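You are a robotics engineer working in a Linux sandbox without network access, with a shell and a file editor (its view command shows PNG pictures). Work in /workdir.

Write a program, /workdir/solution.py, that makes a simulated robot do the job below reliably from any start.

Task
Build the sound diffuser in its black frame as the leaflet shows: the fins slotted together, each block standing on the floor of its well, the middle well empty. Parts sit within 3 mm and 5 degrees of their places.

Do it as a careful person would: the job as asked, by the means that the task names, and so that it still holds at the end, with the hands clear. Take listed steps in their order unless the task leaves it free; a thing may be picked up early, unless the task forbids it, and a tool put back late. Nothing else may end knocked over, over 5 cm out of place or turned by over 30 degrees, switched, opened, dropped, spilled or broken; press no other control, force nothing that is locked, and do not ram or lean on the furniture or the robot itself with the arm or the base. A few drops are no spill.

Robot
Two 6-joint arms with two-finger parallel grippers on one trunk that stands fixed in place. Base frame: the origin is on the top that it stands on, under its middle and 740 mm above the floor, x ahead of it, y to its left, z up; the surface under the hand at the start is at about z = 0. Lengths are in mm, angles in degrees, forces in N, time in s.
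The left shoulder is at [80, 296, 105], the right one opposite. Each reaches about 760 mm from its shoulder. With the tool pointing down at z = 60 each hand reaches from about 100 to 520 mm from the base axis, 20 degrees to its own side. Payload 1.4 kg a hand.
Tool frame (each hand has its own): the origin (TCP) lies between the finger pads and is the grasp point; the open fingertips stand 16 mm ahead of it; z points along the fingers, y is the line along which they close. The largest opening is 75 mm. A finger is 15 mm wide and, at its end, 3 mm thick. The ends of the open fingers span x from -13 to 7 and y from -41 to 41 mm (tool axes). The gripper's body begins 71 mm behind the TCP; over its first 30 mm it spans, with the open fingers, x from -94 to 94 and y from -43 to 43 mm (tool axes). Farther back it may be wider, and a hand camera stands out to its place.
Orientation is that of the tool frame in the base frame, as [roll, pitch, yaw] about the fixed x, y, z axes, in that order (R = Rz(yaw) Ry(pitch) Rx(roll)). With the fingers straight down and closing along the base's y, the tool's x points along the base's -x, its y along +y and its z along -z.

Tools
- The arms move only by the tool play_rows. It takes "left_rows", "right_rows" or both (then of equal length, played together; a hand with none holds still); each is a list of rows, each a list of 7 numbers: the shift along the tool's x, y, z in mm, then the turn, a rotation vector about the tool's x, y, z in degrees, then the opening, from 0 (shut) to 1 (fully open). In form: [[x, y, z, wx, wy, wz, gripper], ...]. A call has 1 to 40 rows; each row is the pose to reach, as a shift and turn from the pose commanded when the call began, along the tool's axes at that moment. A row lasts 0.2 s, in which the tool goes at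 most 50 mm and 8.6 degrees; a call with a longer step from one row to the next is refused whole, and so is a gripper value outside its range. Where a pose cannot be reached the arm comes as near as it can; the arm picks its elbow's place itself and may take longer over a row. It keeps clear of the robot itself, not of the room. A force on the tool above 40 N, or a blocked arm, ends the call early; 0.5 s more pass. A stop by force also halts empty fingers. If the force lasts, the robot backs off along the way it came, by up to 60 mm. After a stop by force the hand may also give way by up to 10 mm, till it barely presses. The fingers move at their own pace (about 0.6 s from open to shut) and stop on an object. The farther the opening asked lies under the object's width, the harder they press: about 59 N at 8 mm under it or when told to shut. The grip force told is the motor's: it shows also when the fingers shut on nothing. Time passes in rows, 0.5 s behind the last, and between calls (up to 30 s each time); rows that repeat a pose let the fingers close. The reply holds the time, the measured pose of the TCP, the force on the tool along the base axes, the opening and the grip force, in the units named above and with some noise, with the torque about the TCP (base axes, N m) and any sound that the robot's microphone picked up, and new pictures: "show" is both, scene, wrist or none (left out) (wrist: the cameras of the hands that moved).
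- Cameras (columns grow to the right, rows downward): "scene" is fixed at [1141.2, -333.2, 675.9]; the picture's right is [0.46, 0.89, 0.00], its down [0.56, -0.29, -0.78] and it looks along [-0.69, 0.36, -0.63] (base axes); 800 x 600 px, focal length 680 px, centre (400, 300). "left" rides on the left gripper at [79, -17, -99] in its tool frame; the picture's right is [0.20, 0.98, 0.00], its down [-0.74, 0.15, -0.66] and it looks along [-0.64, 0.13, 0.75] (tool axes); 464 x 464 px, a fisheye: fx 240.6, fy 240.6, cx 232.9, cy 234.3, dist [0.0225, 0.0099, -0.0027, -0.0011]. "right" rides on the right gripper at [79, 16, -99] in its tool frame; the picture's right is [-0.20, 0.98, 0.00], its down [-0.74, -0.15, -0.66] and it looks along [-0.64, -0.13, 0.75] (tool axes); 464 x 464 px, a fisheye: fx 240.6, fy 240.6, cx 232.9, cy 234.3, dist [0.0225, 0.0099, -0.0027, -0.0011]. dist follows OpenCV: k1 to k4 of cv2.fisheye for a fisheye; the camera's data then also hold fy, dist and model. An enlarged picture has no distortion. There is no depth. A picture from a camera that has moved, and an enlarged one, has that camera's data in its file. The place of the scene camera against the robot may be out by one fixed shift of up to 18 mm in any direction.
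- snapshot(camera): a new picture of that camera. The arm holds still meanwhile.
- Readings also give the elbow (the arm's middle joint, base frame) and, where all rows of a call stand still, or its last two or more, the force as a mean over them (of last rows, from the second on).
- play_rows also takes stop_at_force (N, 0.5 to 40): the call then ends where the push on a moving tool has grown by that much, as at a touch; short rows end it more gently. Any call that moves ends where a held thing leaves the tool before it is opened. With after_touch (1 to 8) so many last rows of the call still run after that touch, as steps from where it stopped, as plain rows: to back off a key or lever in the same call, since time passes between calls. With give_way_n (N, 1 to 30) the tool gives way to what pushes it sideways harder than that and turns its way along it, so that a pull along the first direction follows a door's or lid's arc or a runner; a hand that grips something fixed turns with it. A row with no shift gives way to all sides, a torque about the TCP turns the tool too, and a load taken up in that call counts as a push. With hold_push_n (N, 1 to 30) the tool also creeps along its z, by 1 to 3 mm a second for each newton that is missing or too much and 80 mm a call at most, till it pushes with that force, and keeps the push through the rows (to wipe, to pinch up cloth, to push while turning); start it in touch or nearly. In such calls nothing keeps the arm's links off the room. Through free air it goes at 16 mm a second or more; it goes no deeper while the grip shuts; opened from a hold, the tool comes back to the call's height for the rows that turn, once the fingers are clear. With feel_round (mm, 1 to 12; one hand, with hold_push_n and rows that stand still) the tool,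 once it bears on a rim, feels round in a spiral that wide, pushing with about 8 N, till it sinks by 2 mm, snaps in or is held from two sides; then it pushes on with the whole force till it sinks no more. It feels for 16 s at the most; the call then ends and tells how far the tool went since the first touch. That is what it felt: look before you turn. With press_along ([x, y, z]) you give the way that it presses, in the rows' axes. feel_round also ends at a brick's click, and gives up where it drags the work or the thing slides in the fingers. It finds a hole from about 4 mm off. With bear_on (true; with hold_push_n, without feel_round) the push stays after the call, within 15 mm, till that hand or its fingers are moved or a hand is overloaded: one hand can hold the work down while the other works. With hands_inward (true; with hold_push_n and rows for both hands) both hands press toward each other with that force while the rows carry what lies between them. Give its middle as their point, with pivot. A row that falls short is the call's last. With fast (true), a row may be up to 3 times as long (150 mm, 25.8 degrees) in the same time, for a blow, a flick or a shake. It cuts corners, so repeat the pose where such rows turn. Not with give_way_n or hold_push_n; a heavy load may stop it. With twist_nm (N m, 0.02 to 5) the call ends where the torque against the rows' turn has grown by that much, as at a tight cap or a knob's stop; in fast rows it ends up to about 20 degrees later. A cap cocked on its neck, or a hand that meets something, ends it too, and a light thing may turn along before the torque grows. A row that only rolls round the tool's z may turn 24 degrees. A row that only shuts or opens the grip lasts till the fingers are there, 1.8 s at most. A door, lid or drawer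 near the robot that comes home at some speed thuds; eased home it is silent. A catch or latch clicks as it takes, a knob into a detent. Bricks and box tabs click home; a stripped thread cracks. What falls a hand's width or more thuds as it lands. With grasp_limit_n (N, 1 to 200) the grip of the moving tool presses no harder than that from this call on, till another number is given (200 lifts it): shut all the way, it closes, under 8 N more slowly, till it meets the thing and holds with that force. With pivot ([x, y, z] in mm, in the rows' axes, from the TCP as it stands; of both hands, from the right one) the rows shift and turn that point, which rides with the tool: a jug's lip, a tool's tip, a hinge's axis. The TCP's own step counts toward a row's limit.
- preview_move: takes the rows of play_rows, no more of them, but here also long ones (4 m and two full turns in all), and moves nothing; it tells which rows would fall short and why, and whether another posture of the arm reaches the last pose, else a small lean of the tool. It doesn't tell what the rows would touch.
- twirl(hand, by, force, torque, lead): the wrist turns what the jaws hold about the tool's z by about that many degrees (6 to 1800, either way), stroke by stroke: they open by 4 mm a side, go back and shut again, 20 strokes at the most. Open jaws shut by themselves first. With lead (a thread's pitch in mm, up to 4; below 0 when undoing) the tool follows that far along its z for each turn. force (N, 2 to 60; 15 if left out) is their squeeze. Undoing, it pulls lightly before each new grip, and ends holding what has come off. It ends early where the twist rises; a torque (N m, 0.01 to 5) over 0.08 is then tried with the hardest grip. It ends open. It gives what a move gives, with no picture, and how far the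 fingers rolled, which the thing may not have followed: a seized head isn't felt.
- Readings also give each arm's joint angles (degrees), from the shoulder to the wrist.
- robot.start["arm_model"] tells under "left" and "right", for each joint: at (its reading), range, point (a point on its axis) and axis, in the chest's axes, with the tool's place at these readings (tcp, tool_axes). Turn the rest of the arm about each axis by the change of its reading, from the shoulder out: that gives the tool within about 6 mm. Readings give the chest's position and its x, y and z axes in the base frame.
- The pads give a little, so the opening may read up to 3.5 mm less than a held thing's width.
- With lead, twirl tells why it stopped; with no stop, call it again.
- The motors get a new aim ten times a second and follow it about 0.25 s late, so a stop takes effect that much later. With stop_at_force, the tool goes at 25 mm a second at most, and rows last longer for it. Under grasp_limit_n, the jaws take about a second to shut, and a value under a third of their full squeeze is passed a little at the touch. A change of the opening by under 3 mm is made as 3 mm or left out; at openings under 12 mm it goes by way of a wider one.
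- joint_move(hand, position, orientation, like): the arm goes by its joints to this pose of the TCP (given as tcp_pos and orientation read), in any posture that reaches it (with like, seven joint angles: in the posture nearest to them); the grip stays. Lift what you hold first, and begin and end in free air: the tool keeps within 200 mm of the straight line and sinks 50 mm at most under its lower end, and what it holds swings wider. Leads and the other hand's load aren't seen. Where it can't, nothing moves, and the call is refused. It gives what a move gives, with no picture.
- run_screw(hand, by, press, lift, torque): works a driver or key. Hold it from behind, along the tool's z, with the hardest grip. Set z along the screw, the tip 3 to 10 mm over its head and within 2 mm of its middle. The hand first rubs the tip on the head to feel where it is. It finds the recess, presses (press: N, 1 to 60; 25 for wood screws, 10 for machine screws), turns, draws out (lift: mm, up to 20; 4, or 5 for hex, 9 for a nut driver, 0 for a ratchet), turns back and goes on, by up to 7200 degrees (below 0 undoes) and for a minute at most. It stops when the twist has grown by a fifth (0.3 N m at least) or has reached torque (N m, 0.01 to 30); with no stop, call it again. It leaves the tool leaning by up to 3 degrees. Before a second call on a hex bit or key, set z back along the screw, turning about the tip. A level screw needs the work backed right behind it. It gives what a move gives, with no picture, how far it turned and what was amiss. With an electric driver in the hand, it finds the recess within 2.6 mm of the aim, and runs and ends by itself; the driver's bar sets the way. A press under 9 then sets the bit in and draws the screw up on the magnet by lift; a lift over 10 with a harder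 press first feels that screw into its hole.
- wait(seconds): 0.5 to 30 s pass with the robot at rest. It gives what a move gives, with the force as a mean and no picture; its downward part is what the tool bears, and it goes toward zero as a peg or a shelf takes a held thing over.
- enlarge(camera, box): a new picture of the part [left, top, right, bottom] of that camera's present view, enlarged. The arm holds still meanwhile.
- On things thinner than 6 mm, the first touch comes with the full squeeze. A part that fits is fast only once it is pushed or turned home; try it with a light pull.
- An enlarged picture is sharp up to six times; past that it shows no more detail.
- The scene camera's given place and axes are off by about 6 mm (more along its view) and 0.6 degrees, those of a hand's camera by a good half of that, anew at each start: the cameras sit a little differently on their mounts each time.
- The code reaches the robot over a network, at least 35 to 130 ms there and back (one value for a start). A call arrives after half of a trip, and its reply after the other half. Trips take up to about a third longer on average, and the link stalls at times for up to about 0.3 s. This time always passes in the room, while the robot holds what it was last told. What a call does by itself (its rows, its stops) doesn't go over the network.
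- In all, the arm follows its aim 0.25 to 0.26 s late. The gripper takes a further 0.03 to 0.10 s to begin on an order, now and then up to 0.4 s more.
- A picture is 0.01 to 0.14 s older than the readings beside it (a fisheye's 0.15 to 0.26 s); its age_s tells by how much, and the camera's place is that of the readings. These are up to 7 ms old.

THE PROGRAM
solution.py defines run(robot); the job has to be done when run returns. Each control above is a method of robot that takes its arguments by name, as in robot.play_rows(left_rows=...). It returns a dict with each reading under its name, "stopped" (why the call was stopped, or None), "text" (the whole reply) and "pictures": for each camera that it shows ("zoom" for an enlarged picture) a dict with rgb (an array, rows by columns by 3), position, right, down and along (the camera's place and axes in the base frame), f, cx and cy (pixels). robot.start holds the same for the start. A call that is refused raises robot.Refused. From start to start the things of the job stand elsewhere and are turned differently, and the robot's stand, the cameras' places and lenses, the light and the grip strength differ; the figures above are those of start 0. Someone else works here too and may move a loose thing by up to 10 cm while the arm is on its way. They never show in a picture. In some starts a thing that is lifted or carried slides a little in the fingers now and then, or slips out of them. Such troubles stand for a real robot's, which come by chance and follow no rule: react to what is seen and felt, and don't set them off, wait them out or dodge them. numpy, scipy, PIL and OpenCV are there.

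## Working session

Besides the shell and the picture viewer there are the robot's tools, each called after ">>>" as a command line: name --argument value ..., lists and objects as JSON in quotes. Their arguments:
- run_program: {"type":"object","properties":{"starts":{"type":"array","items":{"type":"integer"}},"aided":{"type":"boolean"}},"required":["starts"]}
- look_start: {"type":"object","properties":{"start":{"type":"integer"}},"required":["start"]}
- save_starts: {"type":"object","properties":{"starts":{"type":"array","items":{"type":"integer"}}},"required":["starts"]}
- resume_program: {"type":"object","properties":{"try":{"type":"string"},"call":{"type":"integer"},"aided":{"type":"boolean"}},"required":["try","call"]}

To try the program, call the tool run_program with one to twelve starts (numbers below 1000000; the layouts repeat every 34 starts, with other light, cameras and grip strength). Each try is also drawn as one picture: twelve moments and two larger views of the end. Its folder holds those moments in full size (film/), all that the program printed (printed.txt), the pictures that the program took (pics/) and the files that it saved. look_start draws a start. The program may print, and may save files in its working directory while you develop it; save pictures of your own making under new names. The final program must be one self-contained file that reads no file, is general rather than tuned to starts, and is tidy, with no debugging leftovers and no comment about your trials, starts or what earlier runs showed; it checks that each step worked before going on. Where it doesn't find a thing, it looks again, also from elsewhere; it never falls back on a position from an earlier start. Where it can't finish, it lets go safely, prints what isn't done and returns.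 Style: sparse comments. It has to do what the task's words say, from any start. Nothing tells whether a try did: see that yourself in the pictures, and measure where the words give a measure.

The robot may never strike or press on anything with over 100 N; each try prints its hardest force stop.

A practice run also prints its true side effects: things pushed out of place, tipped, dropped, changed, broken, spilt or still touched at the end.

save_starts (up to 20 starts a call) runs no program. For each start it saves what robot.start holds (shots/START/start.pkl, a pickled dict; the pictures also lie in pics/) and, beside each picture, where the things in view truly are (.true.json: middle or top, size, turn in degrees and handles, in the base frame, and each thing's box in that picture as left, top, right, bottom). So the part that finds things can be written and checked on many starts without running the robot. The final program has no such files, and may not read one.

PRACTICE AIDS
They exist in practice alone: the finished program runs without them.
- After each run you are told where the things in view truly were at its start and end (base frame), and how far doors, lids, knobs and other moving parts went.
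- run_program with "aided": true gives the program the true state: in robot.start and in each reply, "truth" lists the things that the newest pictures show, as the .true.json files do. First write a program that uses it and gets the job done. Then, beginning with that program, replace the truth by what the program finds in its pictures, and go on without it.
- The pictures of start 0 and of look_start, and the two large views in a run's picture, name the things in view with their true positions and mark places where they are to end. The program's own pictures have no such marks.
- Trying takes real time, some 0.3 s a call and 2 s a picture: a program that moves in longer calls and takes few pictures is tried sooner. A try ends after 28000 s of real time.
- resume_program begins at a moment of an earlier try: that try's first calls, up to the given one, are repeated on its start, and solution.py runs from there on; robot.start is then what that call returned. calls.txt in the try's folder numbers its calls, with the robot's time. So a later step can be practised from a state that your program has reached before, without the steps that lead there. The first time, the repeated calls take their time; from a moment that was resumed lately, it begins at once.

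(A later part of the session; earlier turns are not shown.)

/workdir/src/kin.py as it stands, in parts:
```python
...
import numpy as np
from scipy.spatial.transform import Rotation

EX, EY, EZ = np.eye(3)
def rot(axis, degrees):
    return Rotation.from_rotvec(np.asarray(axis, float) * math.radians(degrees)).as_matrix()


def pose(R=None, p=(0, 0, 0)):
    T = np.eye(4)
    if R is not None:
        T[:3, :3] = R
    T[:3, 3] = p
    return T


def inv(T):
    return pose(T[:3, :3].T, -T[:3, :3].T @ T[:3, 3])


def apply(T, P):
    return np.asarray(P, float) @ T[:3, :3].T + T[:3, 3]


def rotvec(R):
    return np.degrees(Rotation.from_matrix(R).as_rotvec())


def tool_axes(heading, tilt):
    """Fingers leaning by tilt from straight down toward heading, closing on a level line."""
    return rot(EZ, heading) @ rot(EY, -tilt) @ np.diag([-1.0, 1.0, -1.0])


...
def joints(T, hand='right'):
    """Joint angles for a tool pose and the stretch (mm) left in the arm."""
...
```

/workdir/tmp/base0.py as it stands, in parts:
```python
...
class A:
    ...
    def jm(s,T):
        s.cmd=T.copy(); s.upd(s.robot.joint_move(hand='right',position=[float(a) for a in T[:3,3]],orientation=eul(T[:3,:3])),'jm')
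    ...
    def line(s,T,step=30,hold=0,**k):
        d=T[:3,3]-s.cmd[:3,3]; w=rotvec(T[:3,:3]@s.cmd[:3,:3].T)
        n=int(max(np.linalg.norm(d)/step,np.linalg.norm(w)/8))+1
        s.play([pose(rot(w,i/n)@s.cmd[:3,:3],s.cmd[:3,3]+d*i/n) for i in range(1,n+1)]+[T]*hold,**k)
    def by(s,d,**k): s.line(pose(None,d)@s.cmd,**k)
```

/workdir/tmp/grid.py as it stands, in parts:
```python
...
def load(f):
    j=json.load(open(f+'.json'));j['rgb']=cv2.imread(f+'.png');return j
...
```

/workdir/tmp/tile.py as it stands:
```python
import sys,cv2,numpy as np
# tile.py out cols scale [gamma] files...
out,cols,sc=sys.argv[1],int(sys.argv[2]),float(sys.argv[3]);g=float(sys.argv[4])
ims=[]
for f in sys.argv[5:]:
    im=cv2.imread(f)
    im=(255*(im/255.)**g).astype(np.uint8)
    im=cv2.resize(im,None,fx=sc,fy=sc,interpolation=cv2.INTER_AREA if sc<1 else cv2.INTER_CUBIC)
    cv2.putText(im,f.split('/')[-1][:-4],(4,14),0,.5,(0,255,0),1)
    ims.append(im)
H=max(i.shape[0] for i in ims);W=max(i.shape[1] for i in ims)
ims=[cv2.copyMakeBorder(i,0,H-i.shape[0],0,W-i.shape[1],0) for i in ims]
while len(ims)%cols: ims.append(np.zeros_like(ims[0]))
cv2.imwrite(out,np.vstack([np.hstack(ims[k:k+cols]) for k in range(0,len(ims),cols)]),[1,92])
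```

View /workdir/tmp/a.jpg

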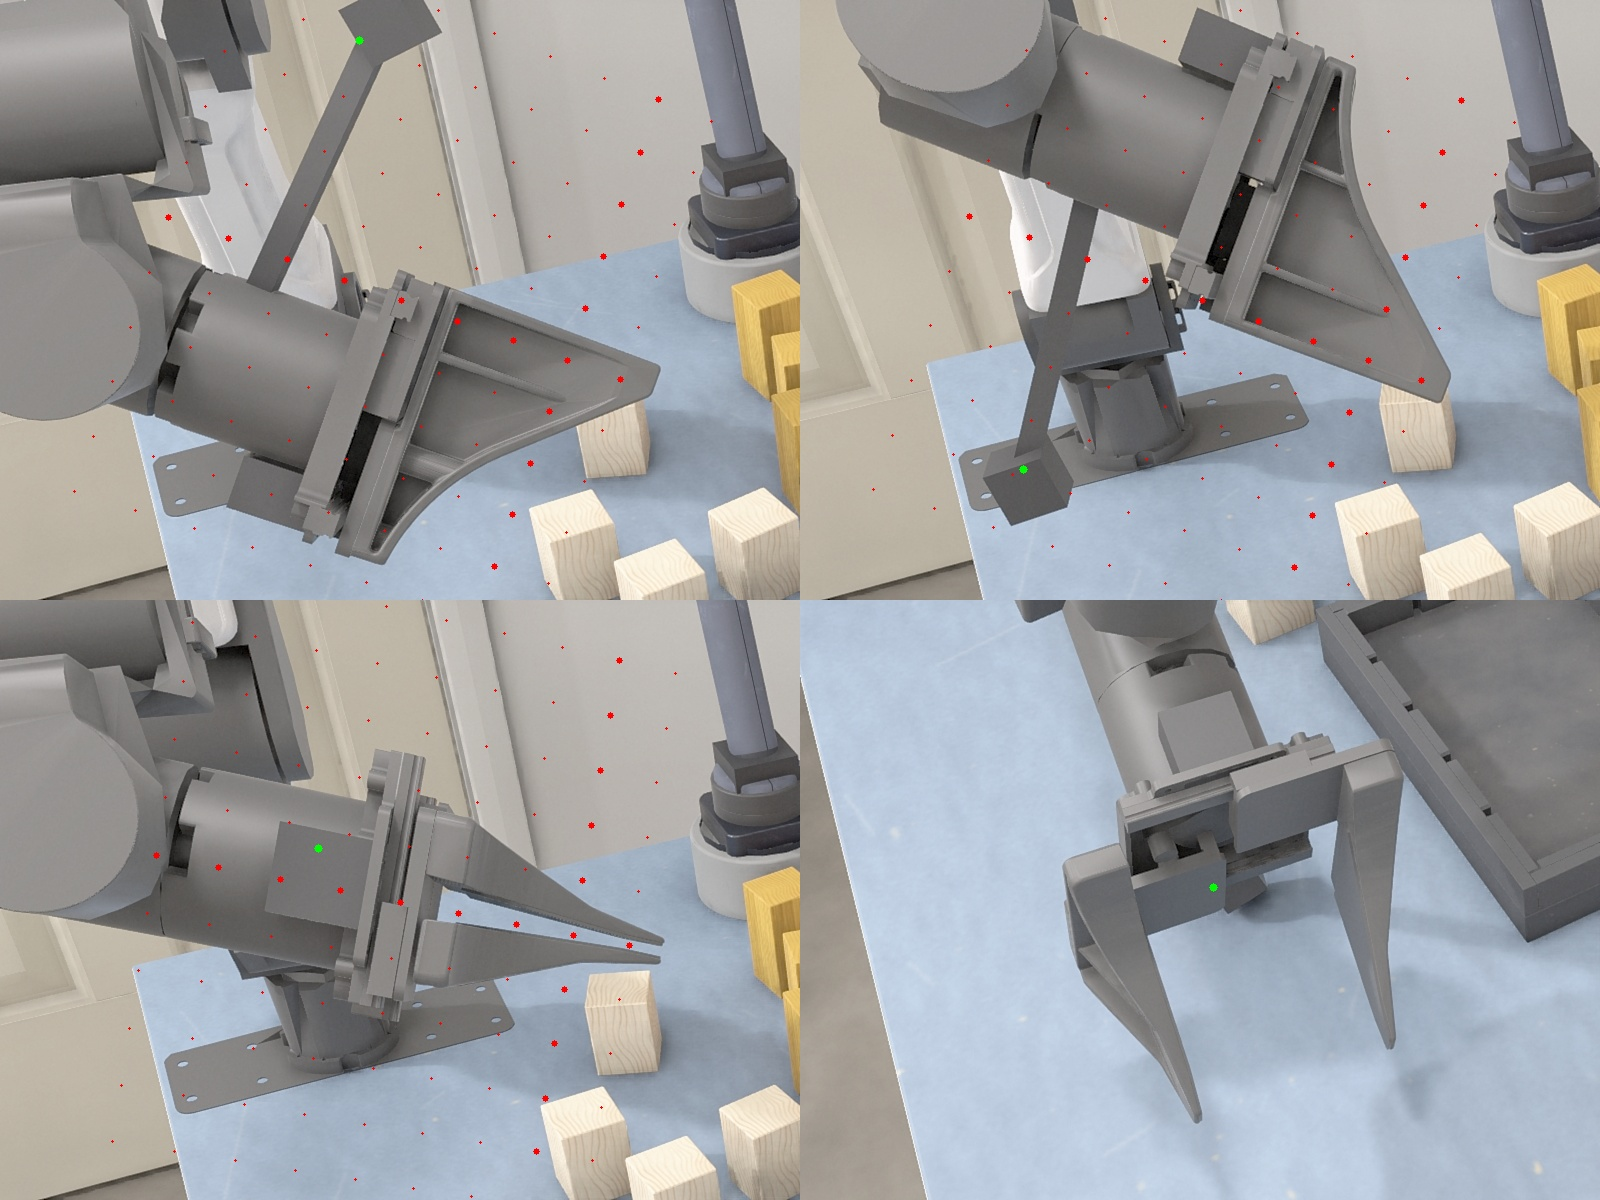

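```bash
cd /workdir; ls runs/007_start0/pics/*.png | tr '\n' ' '; F=$(ls runs/007_start0/pics/*.png | grep -v 000_ | grep -v scene | head -7); python3 tmp/tile.py tmp/b.jpg 4 1 0.7 $F
```

```text
runs/007_start0/pics/000_left.png runs/007_start0/pics/000_right.png runs/007_start0/pics/000_scene.png runs/007_start0/pics/064_right.png runs/007_start0/pics/065_zoom.png runs/007_start0/pics/066_zoom.png runs/007_start0/pics/067_zoom.png runs/007_start0/pics/068_right.png runs/007_start0/pics/070_zoom.png runs/007_start0/pics/071_zoom.png runs/007_start0/pics/072_right.png runs/007_start0/pics/074_right.png runs/007_start0/pics/074_scene.png runs/007_start0/pics/075_right.png runs/007_start0/pics/075_scene.png 
```

View /workdir/tmp/b.jpg

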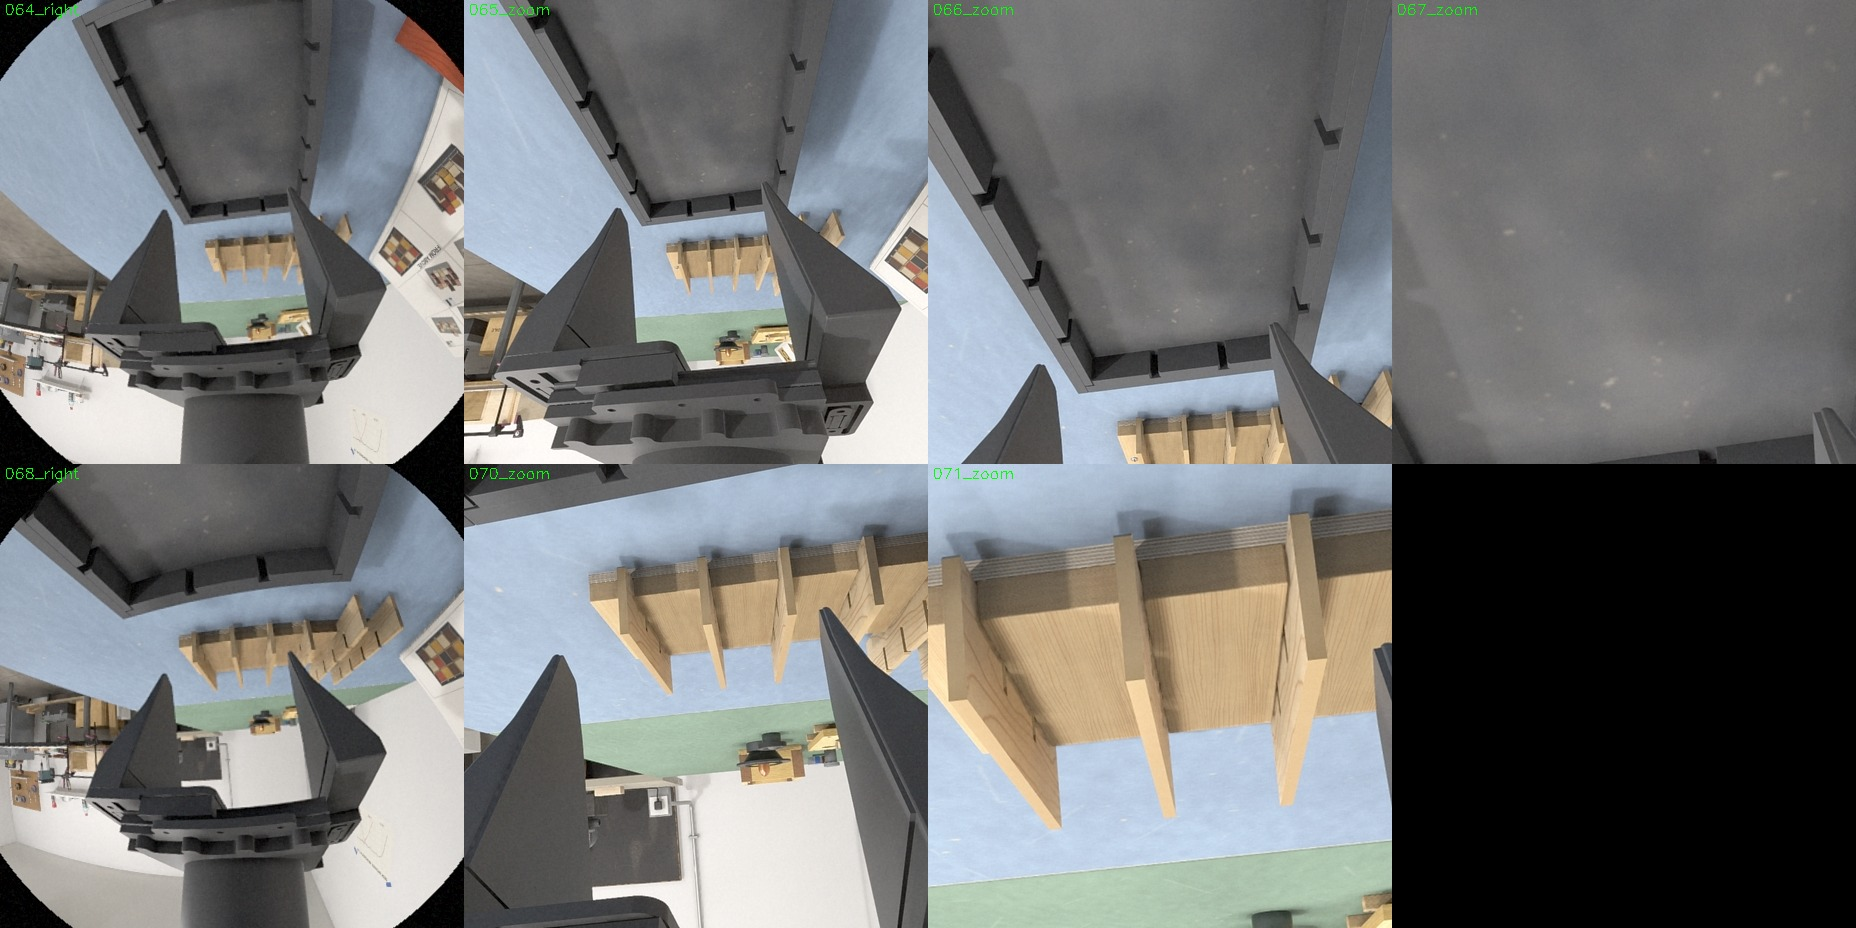

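```bash
cd /workdir; cat src/kin.py tmp/base0.py > solution.py; cat >> solution.py <<'E'
def run(robot):
    a=A(robot)
    a.jm(pose(tool_axes(0,15),[480,-240,110]))
    I=inv(a.cmd)
    for th,y,z in ((50,-115,40),(55,-77,40),(62,-1,40),(60,37,40),(0,-200,60)):
        lo,hi=400,800
        for k in range(10):
            x=(lo+hi)/2
            T=pose(tool_axes(0,th),[x,y,z]); D=I@T
            t=robot.preview_move(right_rows=[[float(v) for v in list(D[:3,3])+list(rotvec(D[:3,:3]))]+[1]])['text']
            if 'every row is in reach' in t: lo=x
            else: hi=x; last=t
        print(th,y,z,lo,joints(pose(tool_axes(0,th),[lo,y,z])),last)
    def zoom(P,w):
        p=robot.snapshot(camera='right')['pictures']['right']
        X=np.array(P)-p['position']; X=np.array([X@p['right'],X@p['down'],X@p['along']])
        r=np.hypot(X[0],X[1]); th=np.arctan2(r,X[2]); u=p['cx']+p['f']*th*X[0]/r; v=p['cy']+p['f']*th*X[1]/r
        robot.enlarge(camera='right',box=[int(u-w),int(v-w),int(u+w),int(v+w)])
    a.line(pose(tool_axes(5,20),[520,-79,110]),hold=2)
    a.line(pose(tool_axes(5,35),[600,-79,75]),hold=2)
    zoom([591,-50,30],45)
    a.line(pose(tool_axes(30,45),[640,-20,85]),hold=2)
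    zoom([700,37,30],45)
    a.g=0.6
    a.line(pose(tool_axes(5,10),[489+5.7,-79-65,90]),hold=2,show='wrist')
    zoom([512,-137,30],45)
    a.by([0,0,-45],hold=2,step=10)
    a.g=0
    a.by([0,0,0],hold=4,show='both')
    a.by([0,-100,0],step=8,hold=2,show='both')
    a.g=0.6
    a.by([0,0,0],hold=3)
    a.by([0,0,60],hold=2,show='both')
E
```

```text
(no output)
```

>>> run_program --starts '[0]'

```text
start 0: the program ran to its end; ended at 24 s after 66 calls; force stops 0; side effects: none; picture: runs/008_start0/film.png
truly, at the start (base frame, mm): diffuser frame middle [489.0, -79.0, 18.0], turned 5.0 degrees; long fin middle [760.0, 37.0, 22.0], turned 0.0 degrees; long fin middle [760.0, 75.0, 22.0], turned 0.0 degrees; short fin middle [760.0, -115.0, 22.0], turned 0.0 degrees; short fin middle [760.0, -77.0, 22.0], turned 0.0 degrees; short fin middle [760.0, -39.0, 22.0], turned 0.0 degrees; short fin middle [760.0, -1.0, 22.0], turned 0.0 degrees; maple diffuser block middle [335.0, -172.0, 25.0], turned 7.0 degrees; maple diffuser block middle [269.0, -200.0, 25.0], turned 3.0 degrees; maple diffuser block middle [157.0, -147.0, 25.0], turned -20.0 degrees; maple diffuser block middle [313.0, -112.0, 25.0], turned 12.0 degrees; bamboo diffuser block middle [251.0, -53.0, 34.0], turned 0.0 degrees; bamboo diffuser block middle [193.0, -33.0, 34.0], turned -8.0 degrees; bamboo diffuser block middle [120.0, -29.0, 34.0], turned 9.0 degrees; padauk diffuser block middle [405.0, 77.0, 43.0], turned -14.0 degrees; padauk diffuser block middle [258.0, 27.0, 43.0], turned -8.0 degrees
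truly, at the end (base frame, mm): diffuser frame middle [490.0, -165.0, 18.0], turned 8.0 degrees; long fin middle [760.0, 37.0, 22.0], turned 0.0 degrees; long fin middle [760.0, 75.0, 22.0], turned 0.0 degrees; short fin middle [760.0, -115.0, 22.0], turned 0.0 degrees; short fin middle [760.0, -77.0, 22.0], turned 0.0 degrees; short fin middle [760.0, -39.0, 22.0], turned 0.0 degrees; short fin middle [760.0, -1.0, 22.0], turned 0.0 degrees; maple diffuser block middle [335.0, -172.0, 25.0], turned 7.0 degrees; maple diffuser block middle [313.0, -112.0, 25.0], turned 12.0 degrees; bamboo diffuser block middle [251.0, -53.0, 34.0], turned 0.0 degrees; bamboo diffuser block middle [193.0, -33.0, 34.0], turned -8.0 degrees; bamboo diffuser block middle [120.0, -29.0, 34.0], turned 9.0 degrees; padauk diffuser block middle [405.0, 77.0, 43.0], turned -14.0 degrees; padauk diffuser block middle [258.0, 27.0, 43.0], turned -8.0 degrees; padauk diffuser block middle [186.0, 28.0, 43.0], turned -2.0 degrees; walnut diffuser block middle [98.0, 85.0, 52.0], turned -19.0 degrees
7.63,  13.76,  35.74, 108.18,  13.29]), -2.4368461435738027) right hand would fall short: row 1 (row 1: the arm is stretched; short by 5.0 mm and 1.0 degrees; no clear posture reaches the last pose from here; it does with the tool turned by [6.0, -11.0, 9.0] degrees about the base axes)
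62 -1 40 698.046875 (array([ 30.29,  79.91,  13.76,  27.95, 116.45,  15.34]), -1.55774374117334) right hand would fall short: row 1 (row 1: the arm is stretched; short by 4.0 mm and 0.0 degrees; another posture of the arm reaches the last pose)
60 37 40 664.84375 (array([ 34.91,  78.99,  13.76,  32.39, 119.71,  19.24]), -1.5788583313023992) right hand would fall short: row 1 (row 1: the arm is stretched; short by 4.0 mm and 0.0 degrees; another posture of the arm reaches the last pose)
0 -200 60 499.609375 (array([11.68, 60.86, 27.55, 91.59, 90.  , 11.68]), 3.7299861783502593) right hand would fall short: row 1 (row 1: joint 4 at its end (1 is at the shoulder); short by 3.0 mm and 1.0 degrees; no clear posture reaches the last pose from here; it does with the tool turned by [15.0, 0.0, 0.0] degrees about the base axes)
 t 7.2 p [520.2 -79.7 115.3] err [ 0.2 -0.7  5.3] rerr [ 0.82 -0.73  0.48] F [-9.0, -5.2, -3.1] gap 75.1 q [26.0, 54.4, 0.0, 26.7, 79.0, 96.5, 19.5] None
 t 8.8 p [598.  -76.6  69.3] err [-2.   2.4 -5.7] rerr [0.25 0.93 0.23] F [10.2, 5.3, 2.4] gap 75.1 q [24.3, 56.3, 0.0, 37.9, 53.2, 100.3, 16.1] None
 t 10.7 p [641.3 -23.4  94.7] err [ 1.3 -3.4  9.7] rerr [ 0.44 -1.48 -0.76] F [-7.4, -3.6, -0.9] gap 75.1 q [24.9, 65.4, 0.0, 20.6, 47.7, 87.1, -3.2] None
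 t 13.3 p [ 498.3 -138.9   87.5] err [ 3.6  5.1 -2.5] rerr [ 0.52 -0.25  0.89] F [8.4, 3.6, 3.0] gap 45.1 q [19.6, 49.3, 0.0, 41.9, 78.6, 91.9, 13.6] None
 t 15.5 p [ 491.4 -141.6   37.9] err [-3.3  2.4 -7.1] rerr [-0.03  1.4   0.82] F [5.8, 3.7, 0.0] gap 45.1 q [19.6, 47.5, 0.0, 56.6, 67.6, 91.9, 13.6] None
 t 17.3 p [ 492.6 -141.5   38.6] err [-2.1  2.5 -6.4] rerr [ 0.39  1.24 -0.42] F [4.1, 2.1, 0.8] gap 11.8 q [19.4, 47.4, 0.0, 56.5, 67.4, 91.8, 14.7] None
 t 20.9 p [ 495.7 -231.9   37.9] err [ 1.  12.1 -7.1] rerr [0.84 0.58 0.75] F [6.0, 4.8, 0.0] gap 11.8 q [8.4, 41.1, 0.0, 67.8, 61.7, 89.5, 2.8] None
 t 22.5 p [ 495.8 -238.6   37.9] err [ 1.1  5.4 -7.1] rerr [0.63 0.66 0.22] F [4.8, 1.0, -0.6] gap 44.8 q [7.7, 40.9, 0.0, 68.0, 61.7, 89.7, 2.5] None
 t 24.1 p [ 494.9 -239.3  102.8] err [ 0.2  4.7 -2.2] rerr [ 0.7  -0.04  0.22] F [-2.0, -0.6, -1.6] gap 44.8 q [7.6, 40.4, 0.0, 54.1, 75.4, 89.7, 2.4] None
```

```bash
cd /workdir
F=$(ls runs/008_start0/pics/*_zoom.png); python3 tmp/tile.py tmp/b.jpg 3 1.4 0.6 $F
```

```text
(no output)
```

View /workdir/tmp/b.jpg

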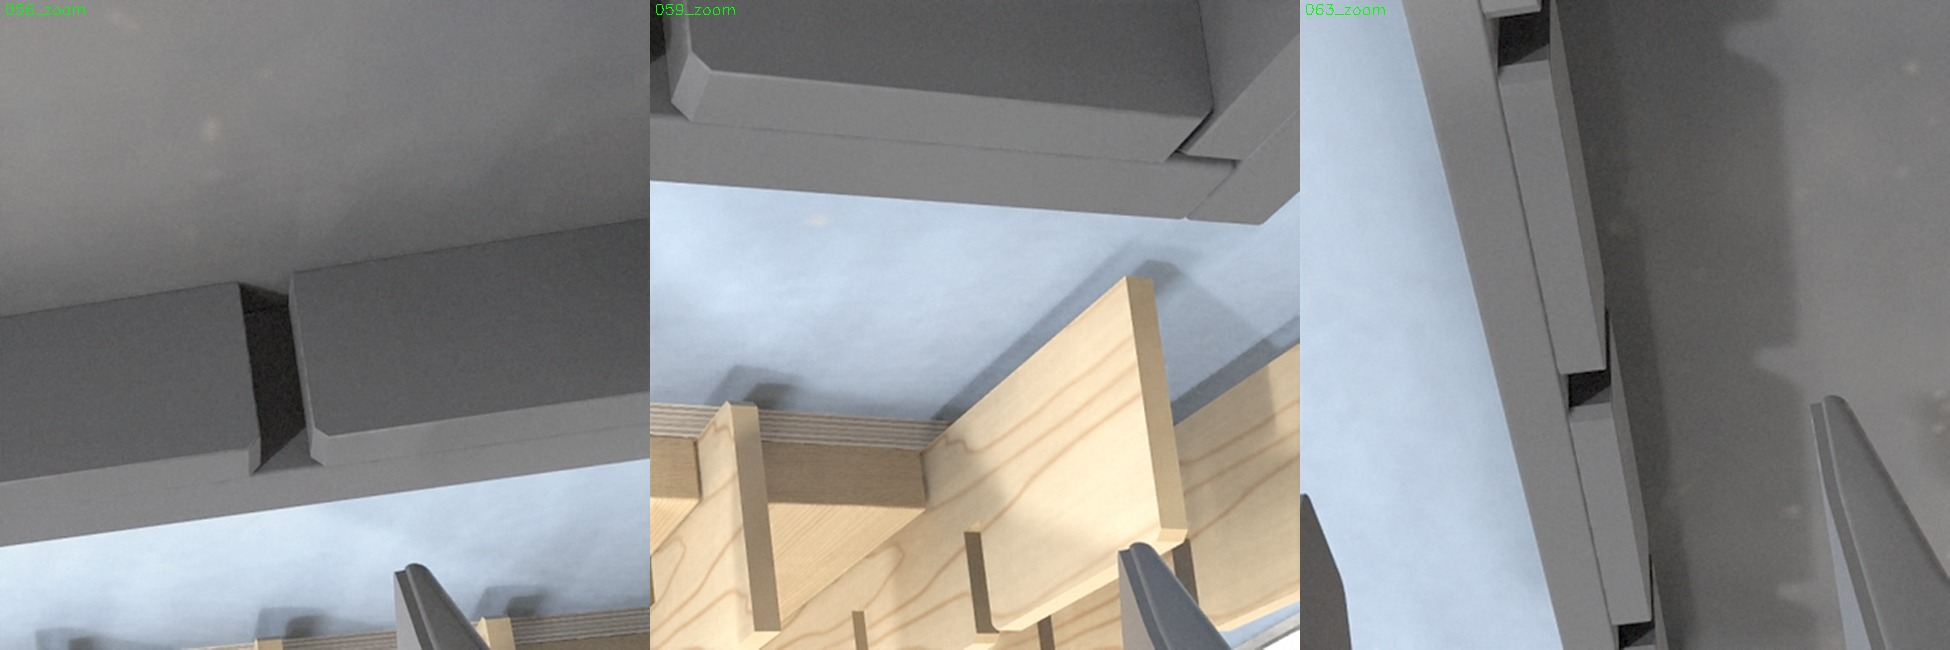

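```bash
cd /workdir; cat > tmp/leaf0.py <<'E'
import pickle,numpy as np,cv2,os
S=sorted(int(s) for s in os.listdir('shots') if os.path.exists(f'shots/{s}/start.pkl'))
out=[]
for s in S:
    p=pickle.load(open(f'shots/{s}/start.pkl','rb'))['pictures']['scene']
    # look at a leaning plane
    u,v=np.meshgrid(np.arange(330,830,1.6),np.arange(300,-60,-1.6))
    P=np.stack([u,165+v*0.55,v*0.835],-1)
    if s==9: P=np.stack([u+400,v+60,v*0+40],-1)
    X=P-p['position'];z=X@p['along']
    im=cv2.remap(p['rgb'][:,:,::-1].copy(),np.float32(p['f']*(X@p['right'])/z+400),np.float32(p['f']*(X@p['down'])/z+300),cv2.INTER_CUBIC)
    cv2.putText(im,str(s),(4,20),0,.7,(0,255,0),2);out.append(im)
while len(out)%6: out.append(out[0]*0)
cv2.imwrite('tmp/a.jpg',np.vstack([np.hstack(out[k:k+6]) for k in range(0,len(out),6)]),[1,92])
E
python3 tmp/leaf0.py
```

```text
(no output)
```

View /workdir/tmp/a.jpg

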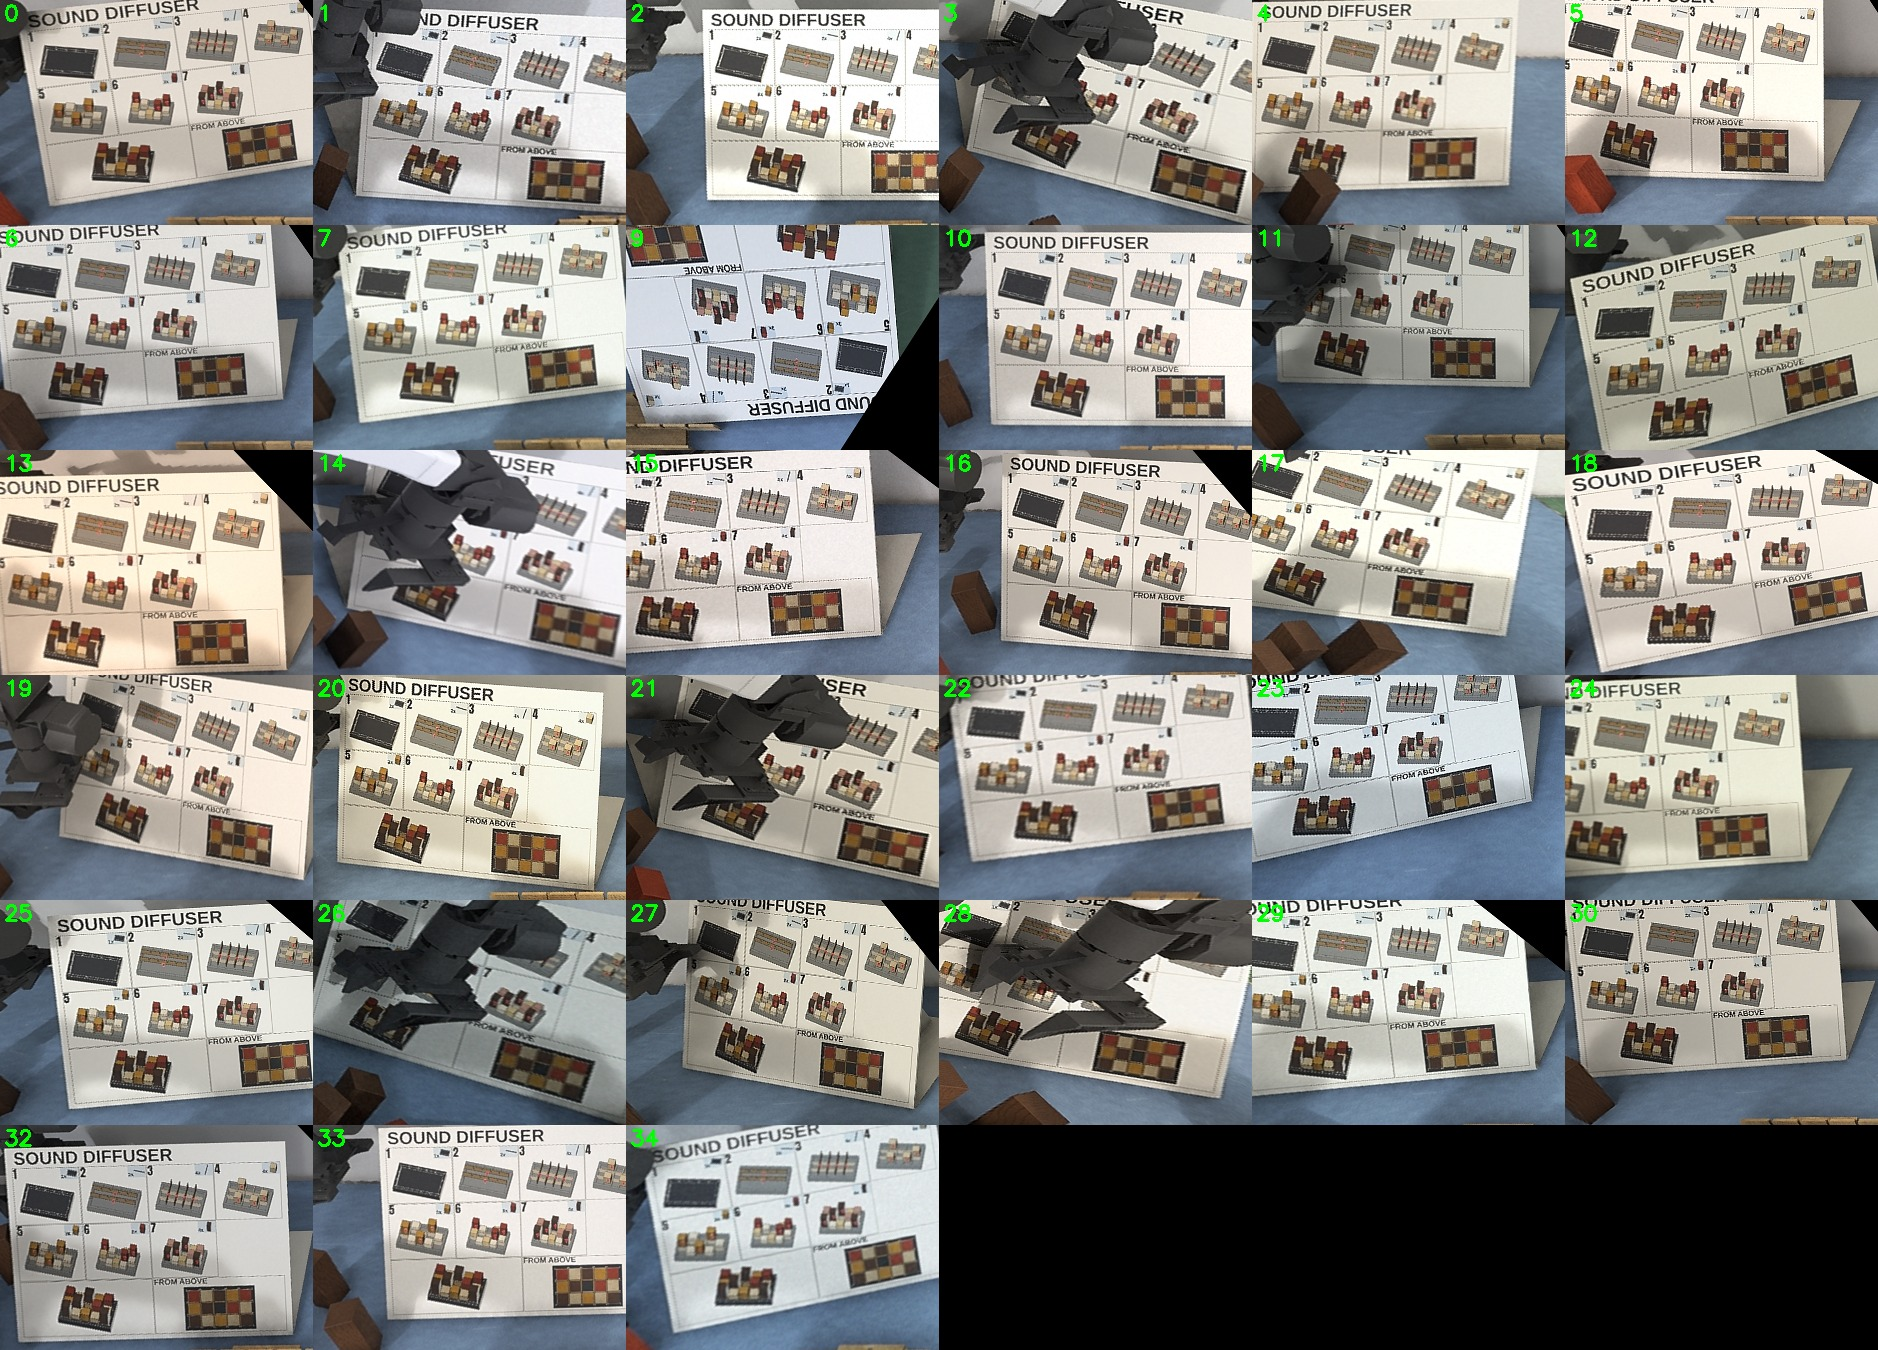

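```bash
cd /workdir
cat > src/shapes.py <<'E'
PITCH, FLOOR, RIM, FIN_HEIGHT, BLOCK = 41.0, 16.0, 36.0, 34.0, 36.0
FRAME_SIZE = (225.0, 143.0)
RACK_SIZE = (90.0, 228.0)
RACK_FLOOR, RACK_TOP = 5.0, 15.0
HEIGHT = {'maple': 50.0, 'bamboo': 68.0, 'padauk': 86.0, 'walnut': 104.0}
LENGTH = {'long': 210.0, 'short': 128.0}
COLOUR = {'table': (105, 135, 175), 'black': (62, 62, 62), 'fin': (185, 148, 98), 'maple': (205, 185, 155),
          'bamboo': (175, 128, 42), 'padauk': (155, 62, 42), 'walnut': (85, 57, 42)}
MATERIALS = list(COLOUR) + ['hand']


class Solid:
    """A convex body: its corners, its face planes (n.p <= d) and its edges."""

    def __init__(self, corners):
        self.corners = np.array(corners, float)
        eq = np.unique(np.round(ConvexHull(self.corners).equations, 6), axis=0)
        self.n, self.d = eq[:, :3], -eq[:, 3]
        on = (np.abs(self.corners @ self.n.T - self.d) < 1e-3).astype(int)
        i, j = np.nonzero(np.triu(on @ on.T >= 2, 1))
        self.edges = np.stack([self.corners[i], self.corners[j]], 1)


def box(xs, ys, zs):
    return Solid([(x, y, z) for x in xs for y in ys for z in zs])


def tooth(a, b, foot, end, across, along_x=True, cut=(1.5, 1.5)):
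    """A strip from a to b whose free end has chamfered corners."""
    back = math.copysign(1, foot - end)
    outline = {(a, foot), (b, foot), (a, end + back * cut[0]), (a + cut[0], end),
               (b, end + back * cut[1]), (b - cut[1], end)}
    return Solid([(u, v, z) if along_x else (v, u, z) for u, z in outline for v in across])


def spans(half, wells, slot=4.6):
    """The stretches between the slots of a row of wells."""
    cuts = [(i - (wells - 2) / 2) * PITCH for i in range(wells - 1)]
    return list(zip([-half] + [c + slot / 2 for c in cuts], [c - slot / 2 for c in cuts] + [half]))


def frame_solids():
    x, y = FRAME_SIZE[0] / 2, FRAME_SIZE[1] / 2
    solids = [box((-x, x), (-y, y), (0, FLOOR))]
    for s in (-1, 1):
        solids += [box((-x, x), (s * (y - 7), s * y), (FLOOR, RIM)), box((s * (x - 7), s * x), (7 - y, y - 7), (FLOOR, RIM))]
        solids += [tooth(a, b, FLOOR, RIM, (s * (y - 12), s * (y - 7))) for a, b in spans(x - 7, 5)]
        solids += [tooth(a, b, FLOOR, RIM, (s * (x - 12), s * (x - 7)), False) for a, b in spans(y - 12, 3)]
    return solids


def fin_solids(kind):
    half, mid = LENGTH[kind] / 2, FIN_HEIGHT / 2
    wells, spine, end = (5, 0, FIN_HEIGHT) if kind == 'long' else (3, FIN_HEIGHT, 0)
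    return [box((-half, half), (-2, 2), (spine, mid))] + [tooth(a, b, mid, end, (-2, 2)) for a, b in spans(half, wells)]


RACK_SLOTS = [(k - 2.5) * 38.0 for k in range(6)]


def rack_solids():
    x, y = RACK_SIZE[0] / 2, RACK_SIZE[1] / 2
    bars = zip([-y] + [s + 2.5 for s in RACK_SLOTS], [s - 2.5 for s in RACK_SLOTS] + [y])
    return [box((-x, x), (-y, y), (0, RACK_FLOOR))] + [box((-x, x), ys, (RACK_FLOOR, RACK_TOP)) for ys in bars]


def hand_solids(gap, grow=0.0):
    """Fingers and body in the tool frame."""
    solids = [box((-96 - grow, 10 + grow), (-46 - grow, 46 + grow), (-170, -66 + grow))]
    for s in (-1, 1):
        for levels in (((16, -5, 3), (5, -13, 5), (-18, -23, 10)), ((-18, -23, 10), (-42, -48, 18)),
                       ((-42, -48, 18), (-58, -94, 24), (-71, -94, 24))):
            solids.append(Solid([(x, s * y, z + grow * (z > 10)) for z, back, thick in levels
                                 for x in (back - grow, 7 + grow) for y in (gap / 2 - grow, gap / 2 + thick + grow)]))
    return solids


SHAPES = {'frame': frame_solids(), 'rack': rack_solids(), 'long': fin_solids('long'), 'short': fin_solids('short'),
          **{kind: [box((-18, 18), (-18, 18), (0, h))] for kind, h in HEIGHT.items()}}
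MATERIAL = {'frame': 'black', 'rack': 'fin', 'long': 'fin', 'short': 'fin', **{kind: kind for kind in HEIGHT}}
E
sed -i 's/^from scipy.spatial.transform import Rotation/from scipy.spatial import ConvexHull\nfrom scipy.spatial.transform import Rotation/' src/kin.py
cat > src/view.py <<'E'
def tones(rgb):
    """Log brightness, warmth and greenness; a colour cast only shifts them."""
    r, g, b = np.moveaxis(np.log(np.asarray(rgb, np.float32) + 8), -1, 0)
    return np.stack([(r + g + b) / 3, r - b, g - (r + b) / 2], -1)


TONES = tones(list(COLOUR.values()) + [COLOUR['black']])


class View:
    """A picture with its lens and its camera pose T."""

    def __init__(self, pic):
        self.rgb = cv2.GaussianBlur(np.asarray(pic['rgb'], np.float32), (0, 0), 0.7)
        u, _, vt = np.linalg.svd(np.stack([pic['right'], pic['down'], pic['along']], 1))
        self.T = pose(u @ vt, pic['position'])
        self.f, self.centre = float(pic['f']), np.array([pic['cx'], pic['cy']]) - 0.5
        self.dist = pic.get('dist')
        self.size = np.array(self.rgb.shape[1::-1])

    def bent(self, angle):
        return angle * (1 + sum(k * angle ** (2 * i + 2) for i, k in enumerate(self.dist)))

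    def project(self, P):
        C = apply(inv(self.T), P)
        if self.dist is None:
            return self.centre + self.f * C[..., :2] / np.maximum(C[..., 2:], 1e-3)
        r = np.hypot(C[..., 0], C[..., 1]) + 1e-9
        angle = np.minimum(np.arctan2(r, C[..., 2]), 1.5)
        return self.centre + self.f * C[..., :2] * (self.bent(angle) / r)[..., None]

    def rays(self, uv):
        xy = (np.asarray(uv, float) - self.centre) / self.f
        r = np.linalg.norm(xy, axis=-1, keepdims=True) + 1e-9
        angle = np.arctan(r)
        if self.dist is not None:
            angle = r
            for _ in range(5):
                angle = angle * r / self.bent(angle)
        return np.concatenate([xy / r * np.sin(angle), np.cos(angle)], -1) @ self.T[:3, :3].T

    def shows(self, uv, border=3):
        ok = ((uv > border) & (uv < self.size - 1 - border)).all(-1)
        if self.dist is not None:
            ok &= np.linalg.norm(uv - self.centre, axis=-1) < 1.1 * self.f - border
        return ok

    def sample(self, uv):
        return cv2.remap(self.rgb, np.float32(uv[..., 0]), np.float32(uv[..., 1]), cv2.INTER_LINEAR,
                         borderMode=cv2.BORDER_REPLICATE)


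def cast(origin, dirs, bodies):
    """For each ray: the index of the body and solid that it meets first, the distance and the face's plane."""
    with np.errstate(divide='ignore'):
        best = np.where(dirs[:, 2] < 0, -origin[2] / dirs[:, 2], 1e5)
    hit = np.full((len(dirs), 2), -1)
    plane = np.tile([0.0, 0, 1, 0], (len(dirs), 1))
    for b, (T, solids, _) in enumerate(bodies):
        o, local = apply(inv(T), origin), dirs @ T[:3, :3]
        for s, solid in enumerate(solids):
            to = solid.corners - o
            to /= np.linalg.norm(to, axis=1, keepdims=True)
            mid = to.mean(0)
            idx = np.nonzero(local @ mid >= (to @ mid).min() - 1e-9 if (to @ mid).min() > 0 else best > 0)[0]
            if not len(idx):
                continue
            slope = local[idx] @ solid.n.T + 1e-12
            t = (solid.d - solid.n @ o) / slope
            enter = np.where(slope < 0, t, -1e9)
            face, near = enter.argmax(1), enter.max(1)
            ok = (near < np.where(slope > 0, t, 1e9).min(1)) & (near > 0) & (near < best[idx])
            idx, face = idx[ok], face[ok]
            best[idx], hit[idx] = near[ok], (b, s)
            n = solid.n[face] @ T[:3, :3].T
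            plane[idx] = np.column_stack([n, solid.d[face] + n @ T[:3, 3]])
    return hit, best, plane


class Edges:
    """Points on the visible edges of some bodies, and how much the picture looks like an edge beside each."""

    def __init__(self, view, bodies, wanted, reach, spacing=7.0):
        P, along, owner = [], [], []
        for b in wanted:
            T, solids, _ = bodies[b]
            E = apply(T, np.concatenate([s.edges for s in solids]))
            which = np.concatenate([[i] * len(s.edges) for i, s in enumerate(solids)])
            d = E[:, 1] - E[:, 0]
            px = np.linalg.norm(np.diff(view.project(E), axis=1)[:, 0], axis=1)
            count = np.minimum(px / spacing, np.linalg.norm(d, axis=1) / 1.5).astype(int)
            k = np.repeat(np.arange(len(E)), count)
            at = (np.arange(len(k)) - np.repeat(np.cumsum(count) - count, count) + 0.5) / count[k]
            P.append(E[k, 0] + d[k] * at[:, None])
            along.append(d[k] / np.linalg.norm(d[k], axis=1, keepdims=True))
            owner.append(np.column_stack([np.full(len(k), b), which[k]]))
        P, along, owner = map(np.concatenate, (P, along, owner))
        uv = view.project(P)
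        keep = view.shows(uv, 5)
        P, along, owner, uv = P[keep], along[keep], owner[keep], uv[keep]
        t = view.project(P + 0.1 * along) - uv
        t /= np.linalg.norm(t, axis=1, keepdims=True) + 1e-12
        n = np.column_stack([-t[:, 1], t[:, 0]])
        material = np.array([MATERIALS.index(m) for _, _, m in bodies] + [0])
        (h0, _, f0), (h1, _, f1) = (cast(view.T[:3, 3], view.rays(uv + s * n), bodies) for s in (-1.6, 1.6))
        m0, m1 = material[h0[:, 0]], material[h1[:, 0]]
        own = [(h == owner).all(1) & (np.abs((f[:, :3] * P).sum(1) - f[:, 3]) < 0.01) for h, f in ((h0, f0), (h1, f1))]
        alike = (m0 == m1) & ((f0[:, :3] * f1[:, :3]).sum(1) > 0.9)
        keep = (own[0] | own[1]) & ~alike & (np.maximum(m0, m1) < MATERIALS.index('hand'))
        self.P, self.body, self.uv, self.n = P[keep], owner[keep, 0], uv[keep], n[keep]
        self.outline = (m0 != m1)[keep]
        self.reach = reach
        self.slope = np.stack([((view.project(self.P + 0.05 * e) - self.uv) * self.n).sum(1) / 0.05 for e in np.eye(3)], 1)
        self.score = self.offset = np.zeros((0, 2 * reach + 1))
        if keep.any():
            self.measure(view, t[keep], (TONES[m1] - TONES[m0])[keep])

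    def measure(self, view, t, step):
        s = np.arange(-self.reach - 3, self.reach + 4)
        line = self.uv[:, None] + s[:, None] * self.n[:, None]
        rgb = np.mean([view.sample(line + k * t[:, None]) for k in (-2, -1, 0, 1, 2)], 0)
        rise = np.linalg.norm(rgb[:, 2:] - rgb[:, :-2], axis=2)
        a, b, c = rise[:, 1:-3], rise[:, 2:-2], rise[:, 3:-1]
        peak = (b > a) & (b >= c) & view.shows(line[:, 3:-3])
        self.offset = s[3:-3] + np.where(peak, 0.5 * (a - c) / np.minimum(a - 2 * b + c, -1e-6), 0)
        tone = tones(rgb)
        change = (tone[:, 5:-1] - tone[:, 1:-5]) * (0.45, 1, 1.5)
        want = step * (0.45, 1, 1.5)
        match = (change * want[:, None]).sum(2) / ((want ** 2).sum(1)[:, None] + 1e-6)
        contrast = b / (rgb[:, 3:-3].mean(2) + 25)
        self.score = peak * np.where(self.outline[:, None], np.clip(match * 1.5, 0, 1) * contrast / (contrast + 0.05),
                                     0.6 * contrast ** 2 / (contrast ** 2 + 0.12 ** 2))

    def nearest(self, expect, width):
        """The best edge near the expected offsets: its offset and its weight."""
        w = self.score * np.exp(-0.5 * ((self.offset - expect[:, None]) / np.reshape(width, (-1, 1))) ** 2)
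        k = w.argmax(1)
        rows = np.arange(len(k))
        return self.offset[rows, k], w[rows, k]

    def shifts(self):
        """Pixels across each edge for a twist (mm, radians about the base origin) of its body."""
        return np.column_stack([self.slope, np.cross(self.P, self.slope)])
E
cat > tmp/dev.py <<'E'
import json,pickle,os,sys,glob
for _f in ('kin','shapes','view'): exec(compile(open(f'/workdir/src/{_f}.py').read(),_f+'.py','exec'))
np.set_printoptions(precision=2,suppress=True,linewidth=200)
def loadpic(f):
    j=json.load(open(f+'.json'));j['rgb']=cv2.imread(f+'.png')[:,:,::-1];return j
def planar(x,y,yaw,z=0): return pose(rot(EZ,yaw),(x,y,z))
def body(kind,T): return (T,SHAPES[kind],MATERIAL[kind])
def twist(d): return pose(Rotation.from_rotvec(d[3:]).as_matrix(),d[:3])
def draw(view,e,sc=2,g=0.7,w=None):
    im=(255*(view.rgb[:,:,::-1]/255.)**g).astype(np.uint8);im=cv2.resize(im,None,fx=sc,fy=sc,interpolation=cv2.INTER_CUBIC)
    if w is None: w=e.nearest(np.zeros(len(e.P)),1.2)[1]
    for u,k in zip(e.uv,w): cv2.circle(im,tuple(np.int32(((u+.5)*sc-.5)*16)),16,(0,255,0) if k>.25 else (0,0,255),-1,cv2.LINE_AA,4)
    return im
def fitcam(view,bodies,wanted,reaches=(30,20,12,6,4,3),extra=None):
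    for reach in reaches:
        e=Edges(view,bodies,wanted,reach);c=e.P.mean(0)
        J=np.column_stack([e.slope,np.cross(e.P-c,e.slope)]);d=np.zeros(6)
        for wd in (reach/1.5,reach/2,reach/3,reach/3):
            o,w=e.nearest(J@d,wd)
            d=np.linalg.solve((J.T*w)@J+np.diag([1e-2]*3+[1e2]*3),(J.T*w)@o)
        view.T=inv(pose(None,c)@twist(d)@pose(None,-c))@view.T
    e=Edges(view,bodies,wanted,4);o,w=e.nearest(np.zeros(len(e.P)),1.5)
    return e,np.sqrt((w*o*o).sum()/w.sum()),w.mean()
E
cat > tmp/t3.py <<'E'
exec(open('tmp/dev.py').read())
import time
B=[body('frame',planar(489,-79,5)),body('rack',planar(760,-20,0))]+[body('short' if k<4 else 'long',planar(760,-20+y,0,5)) for k,y in enumerate(RACK_SLOTS)]
out=[]
for n,w in (('006',[0]),('007',range(2,8))):
    v=View(loadpic(f'runs/004_start0/pics/{n}_zoom'));T0=v.T.copy();t=time.time()
    e,rms,q=fitcam(v,B,w,(60,40,30,20,12,6,4,3));print(n,rms,q,len(e.P),v.T[:3,3]-T0[:3,3],rotvec(v.T[:3,:3]@T0[:3,:3].T),time.time()-t)
    out.append(draw(v,Edges(v,B,range(8),4),1.2,.5))
cv2.imwrite('tmp/a.jpg',np.hstack(out),[1,92])
E
python3 tmp/t3.py
```

```text
006 0.5636829411670528 0.4802839686883784 669 [ 9.13 -2.99  2.41] [-0.13  0.27  0.82] 0.1474311351776123
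007 0.9629589264002577 0.3079700675320227 867 [  5.77 -41.71 -21.71] [2.87 0.34 0.3 ] 0.1853325366973877
```

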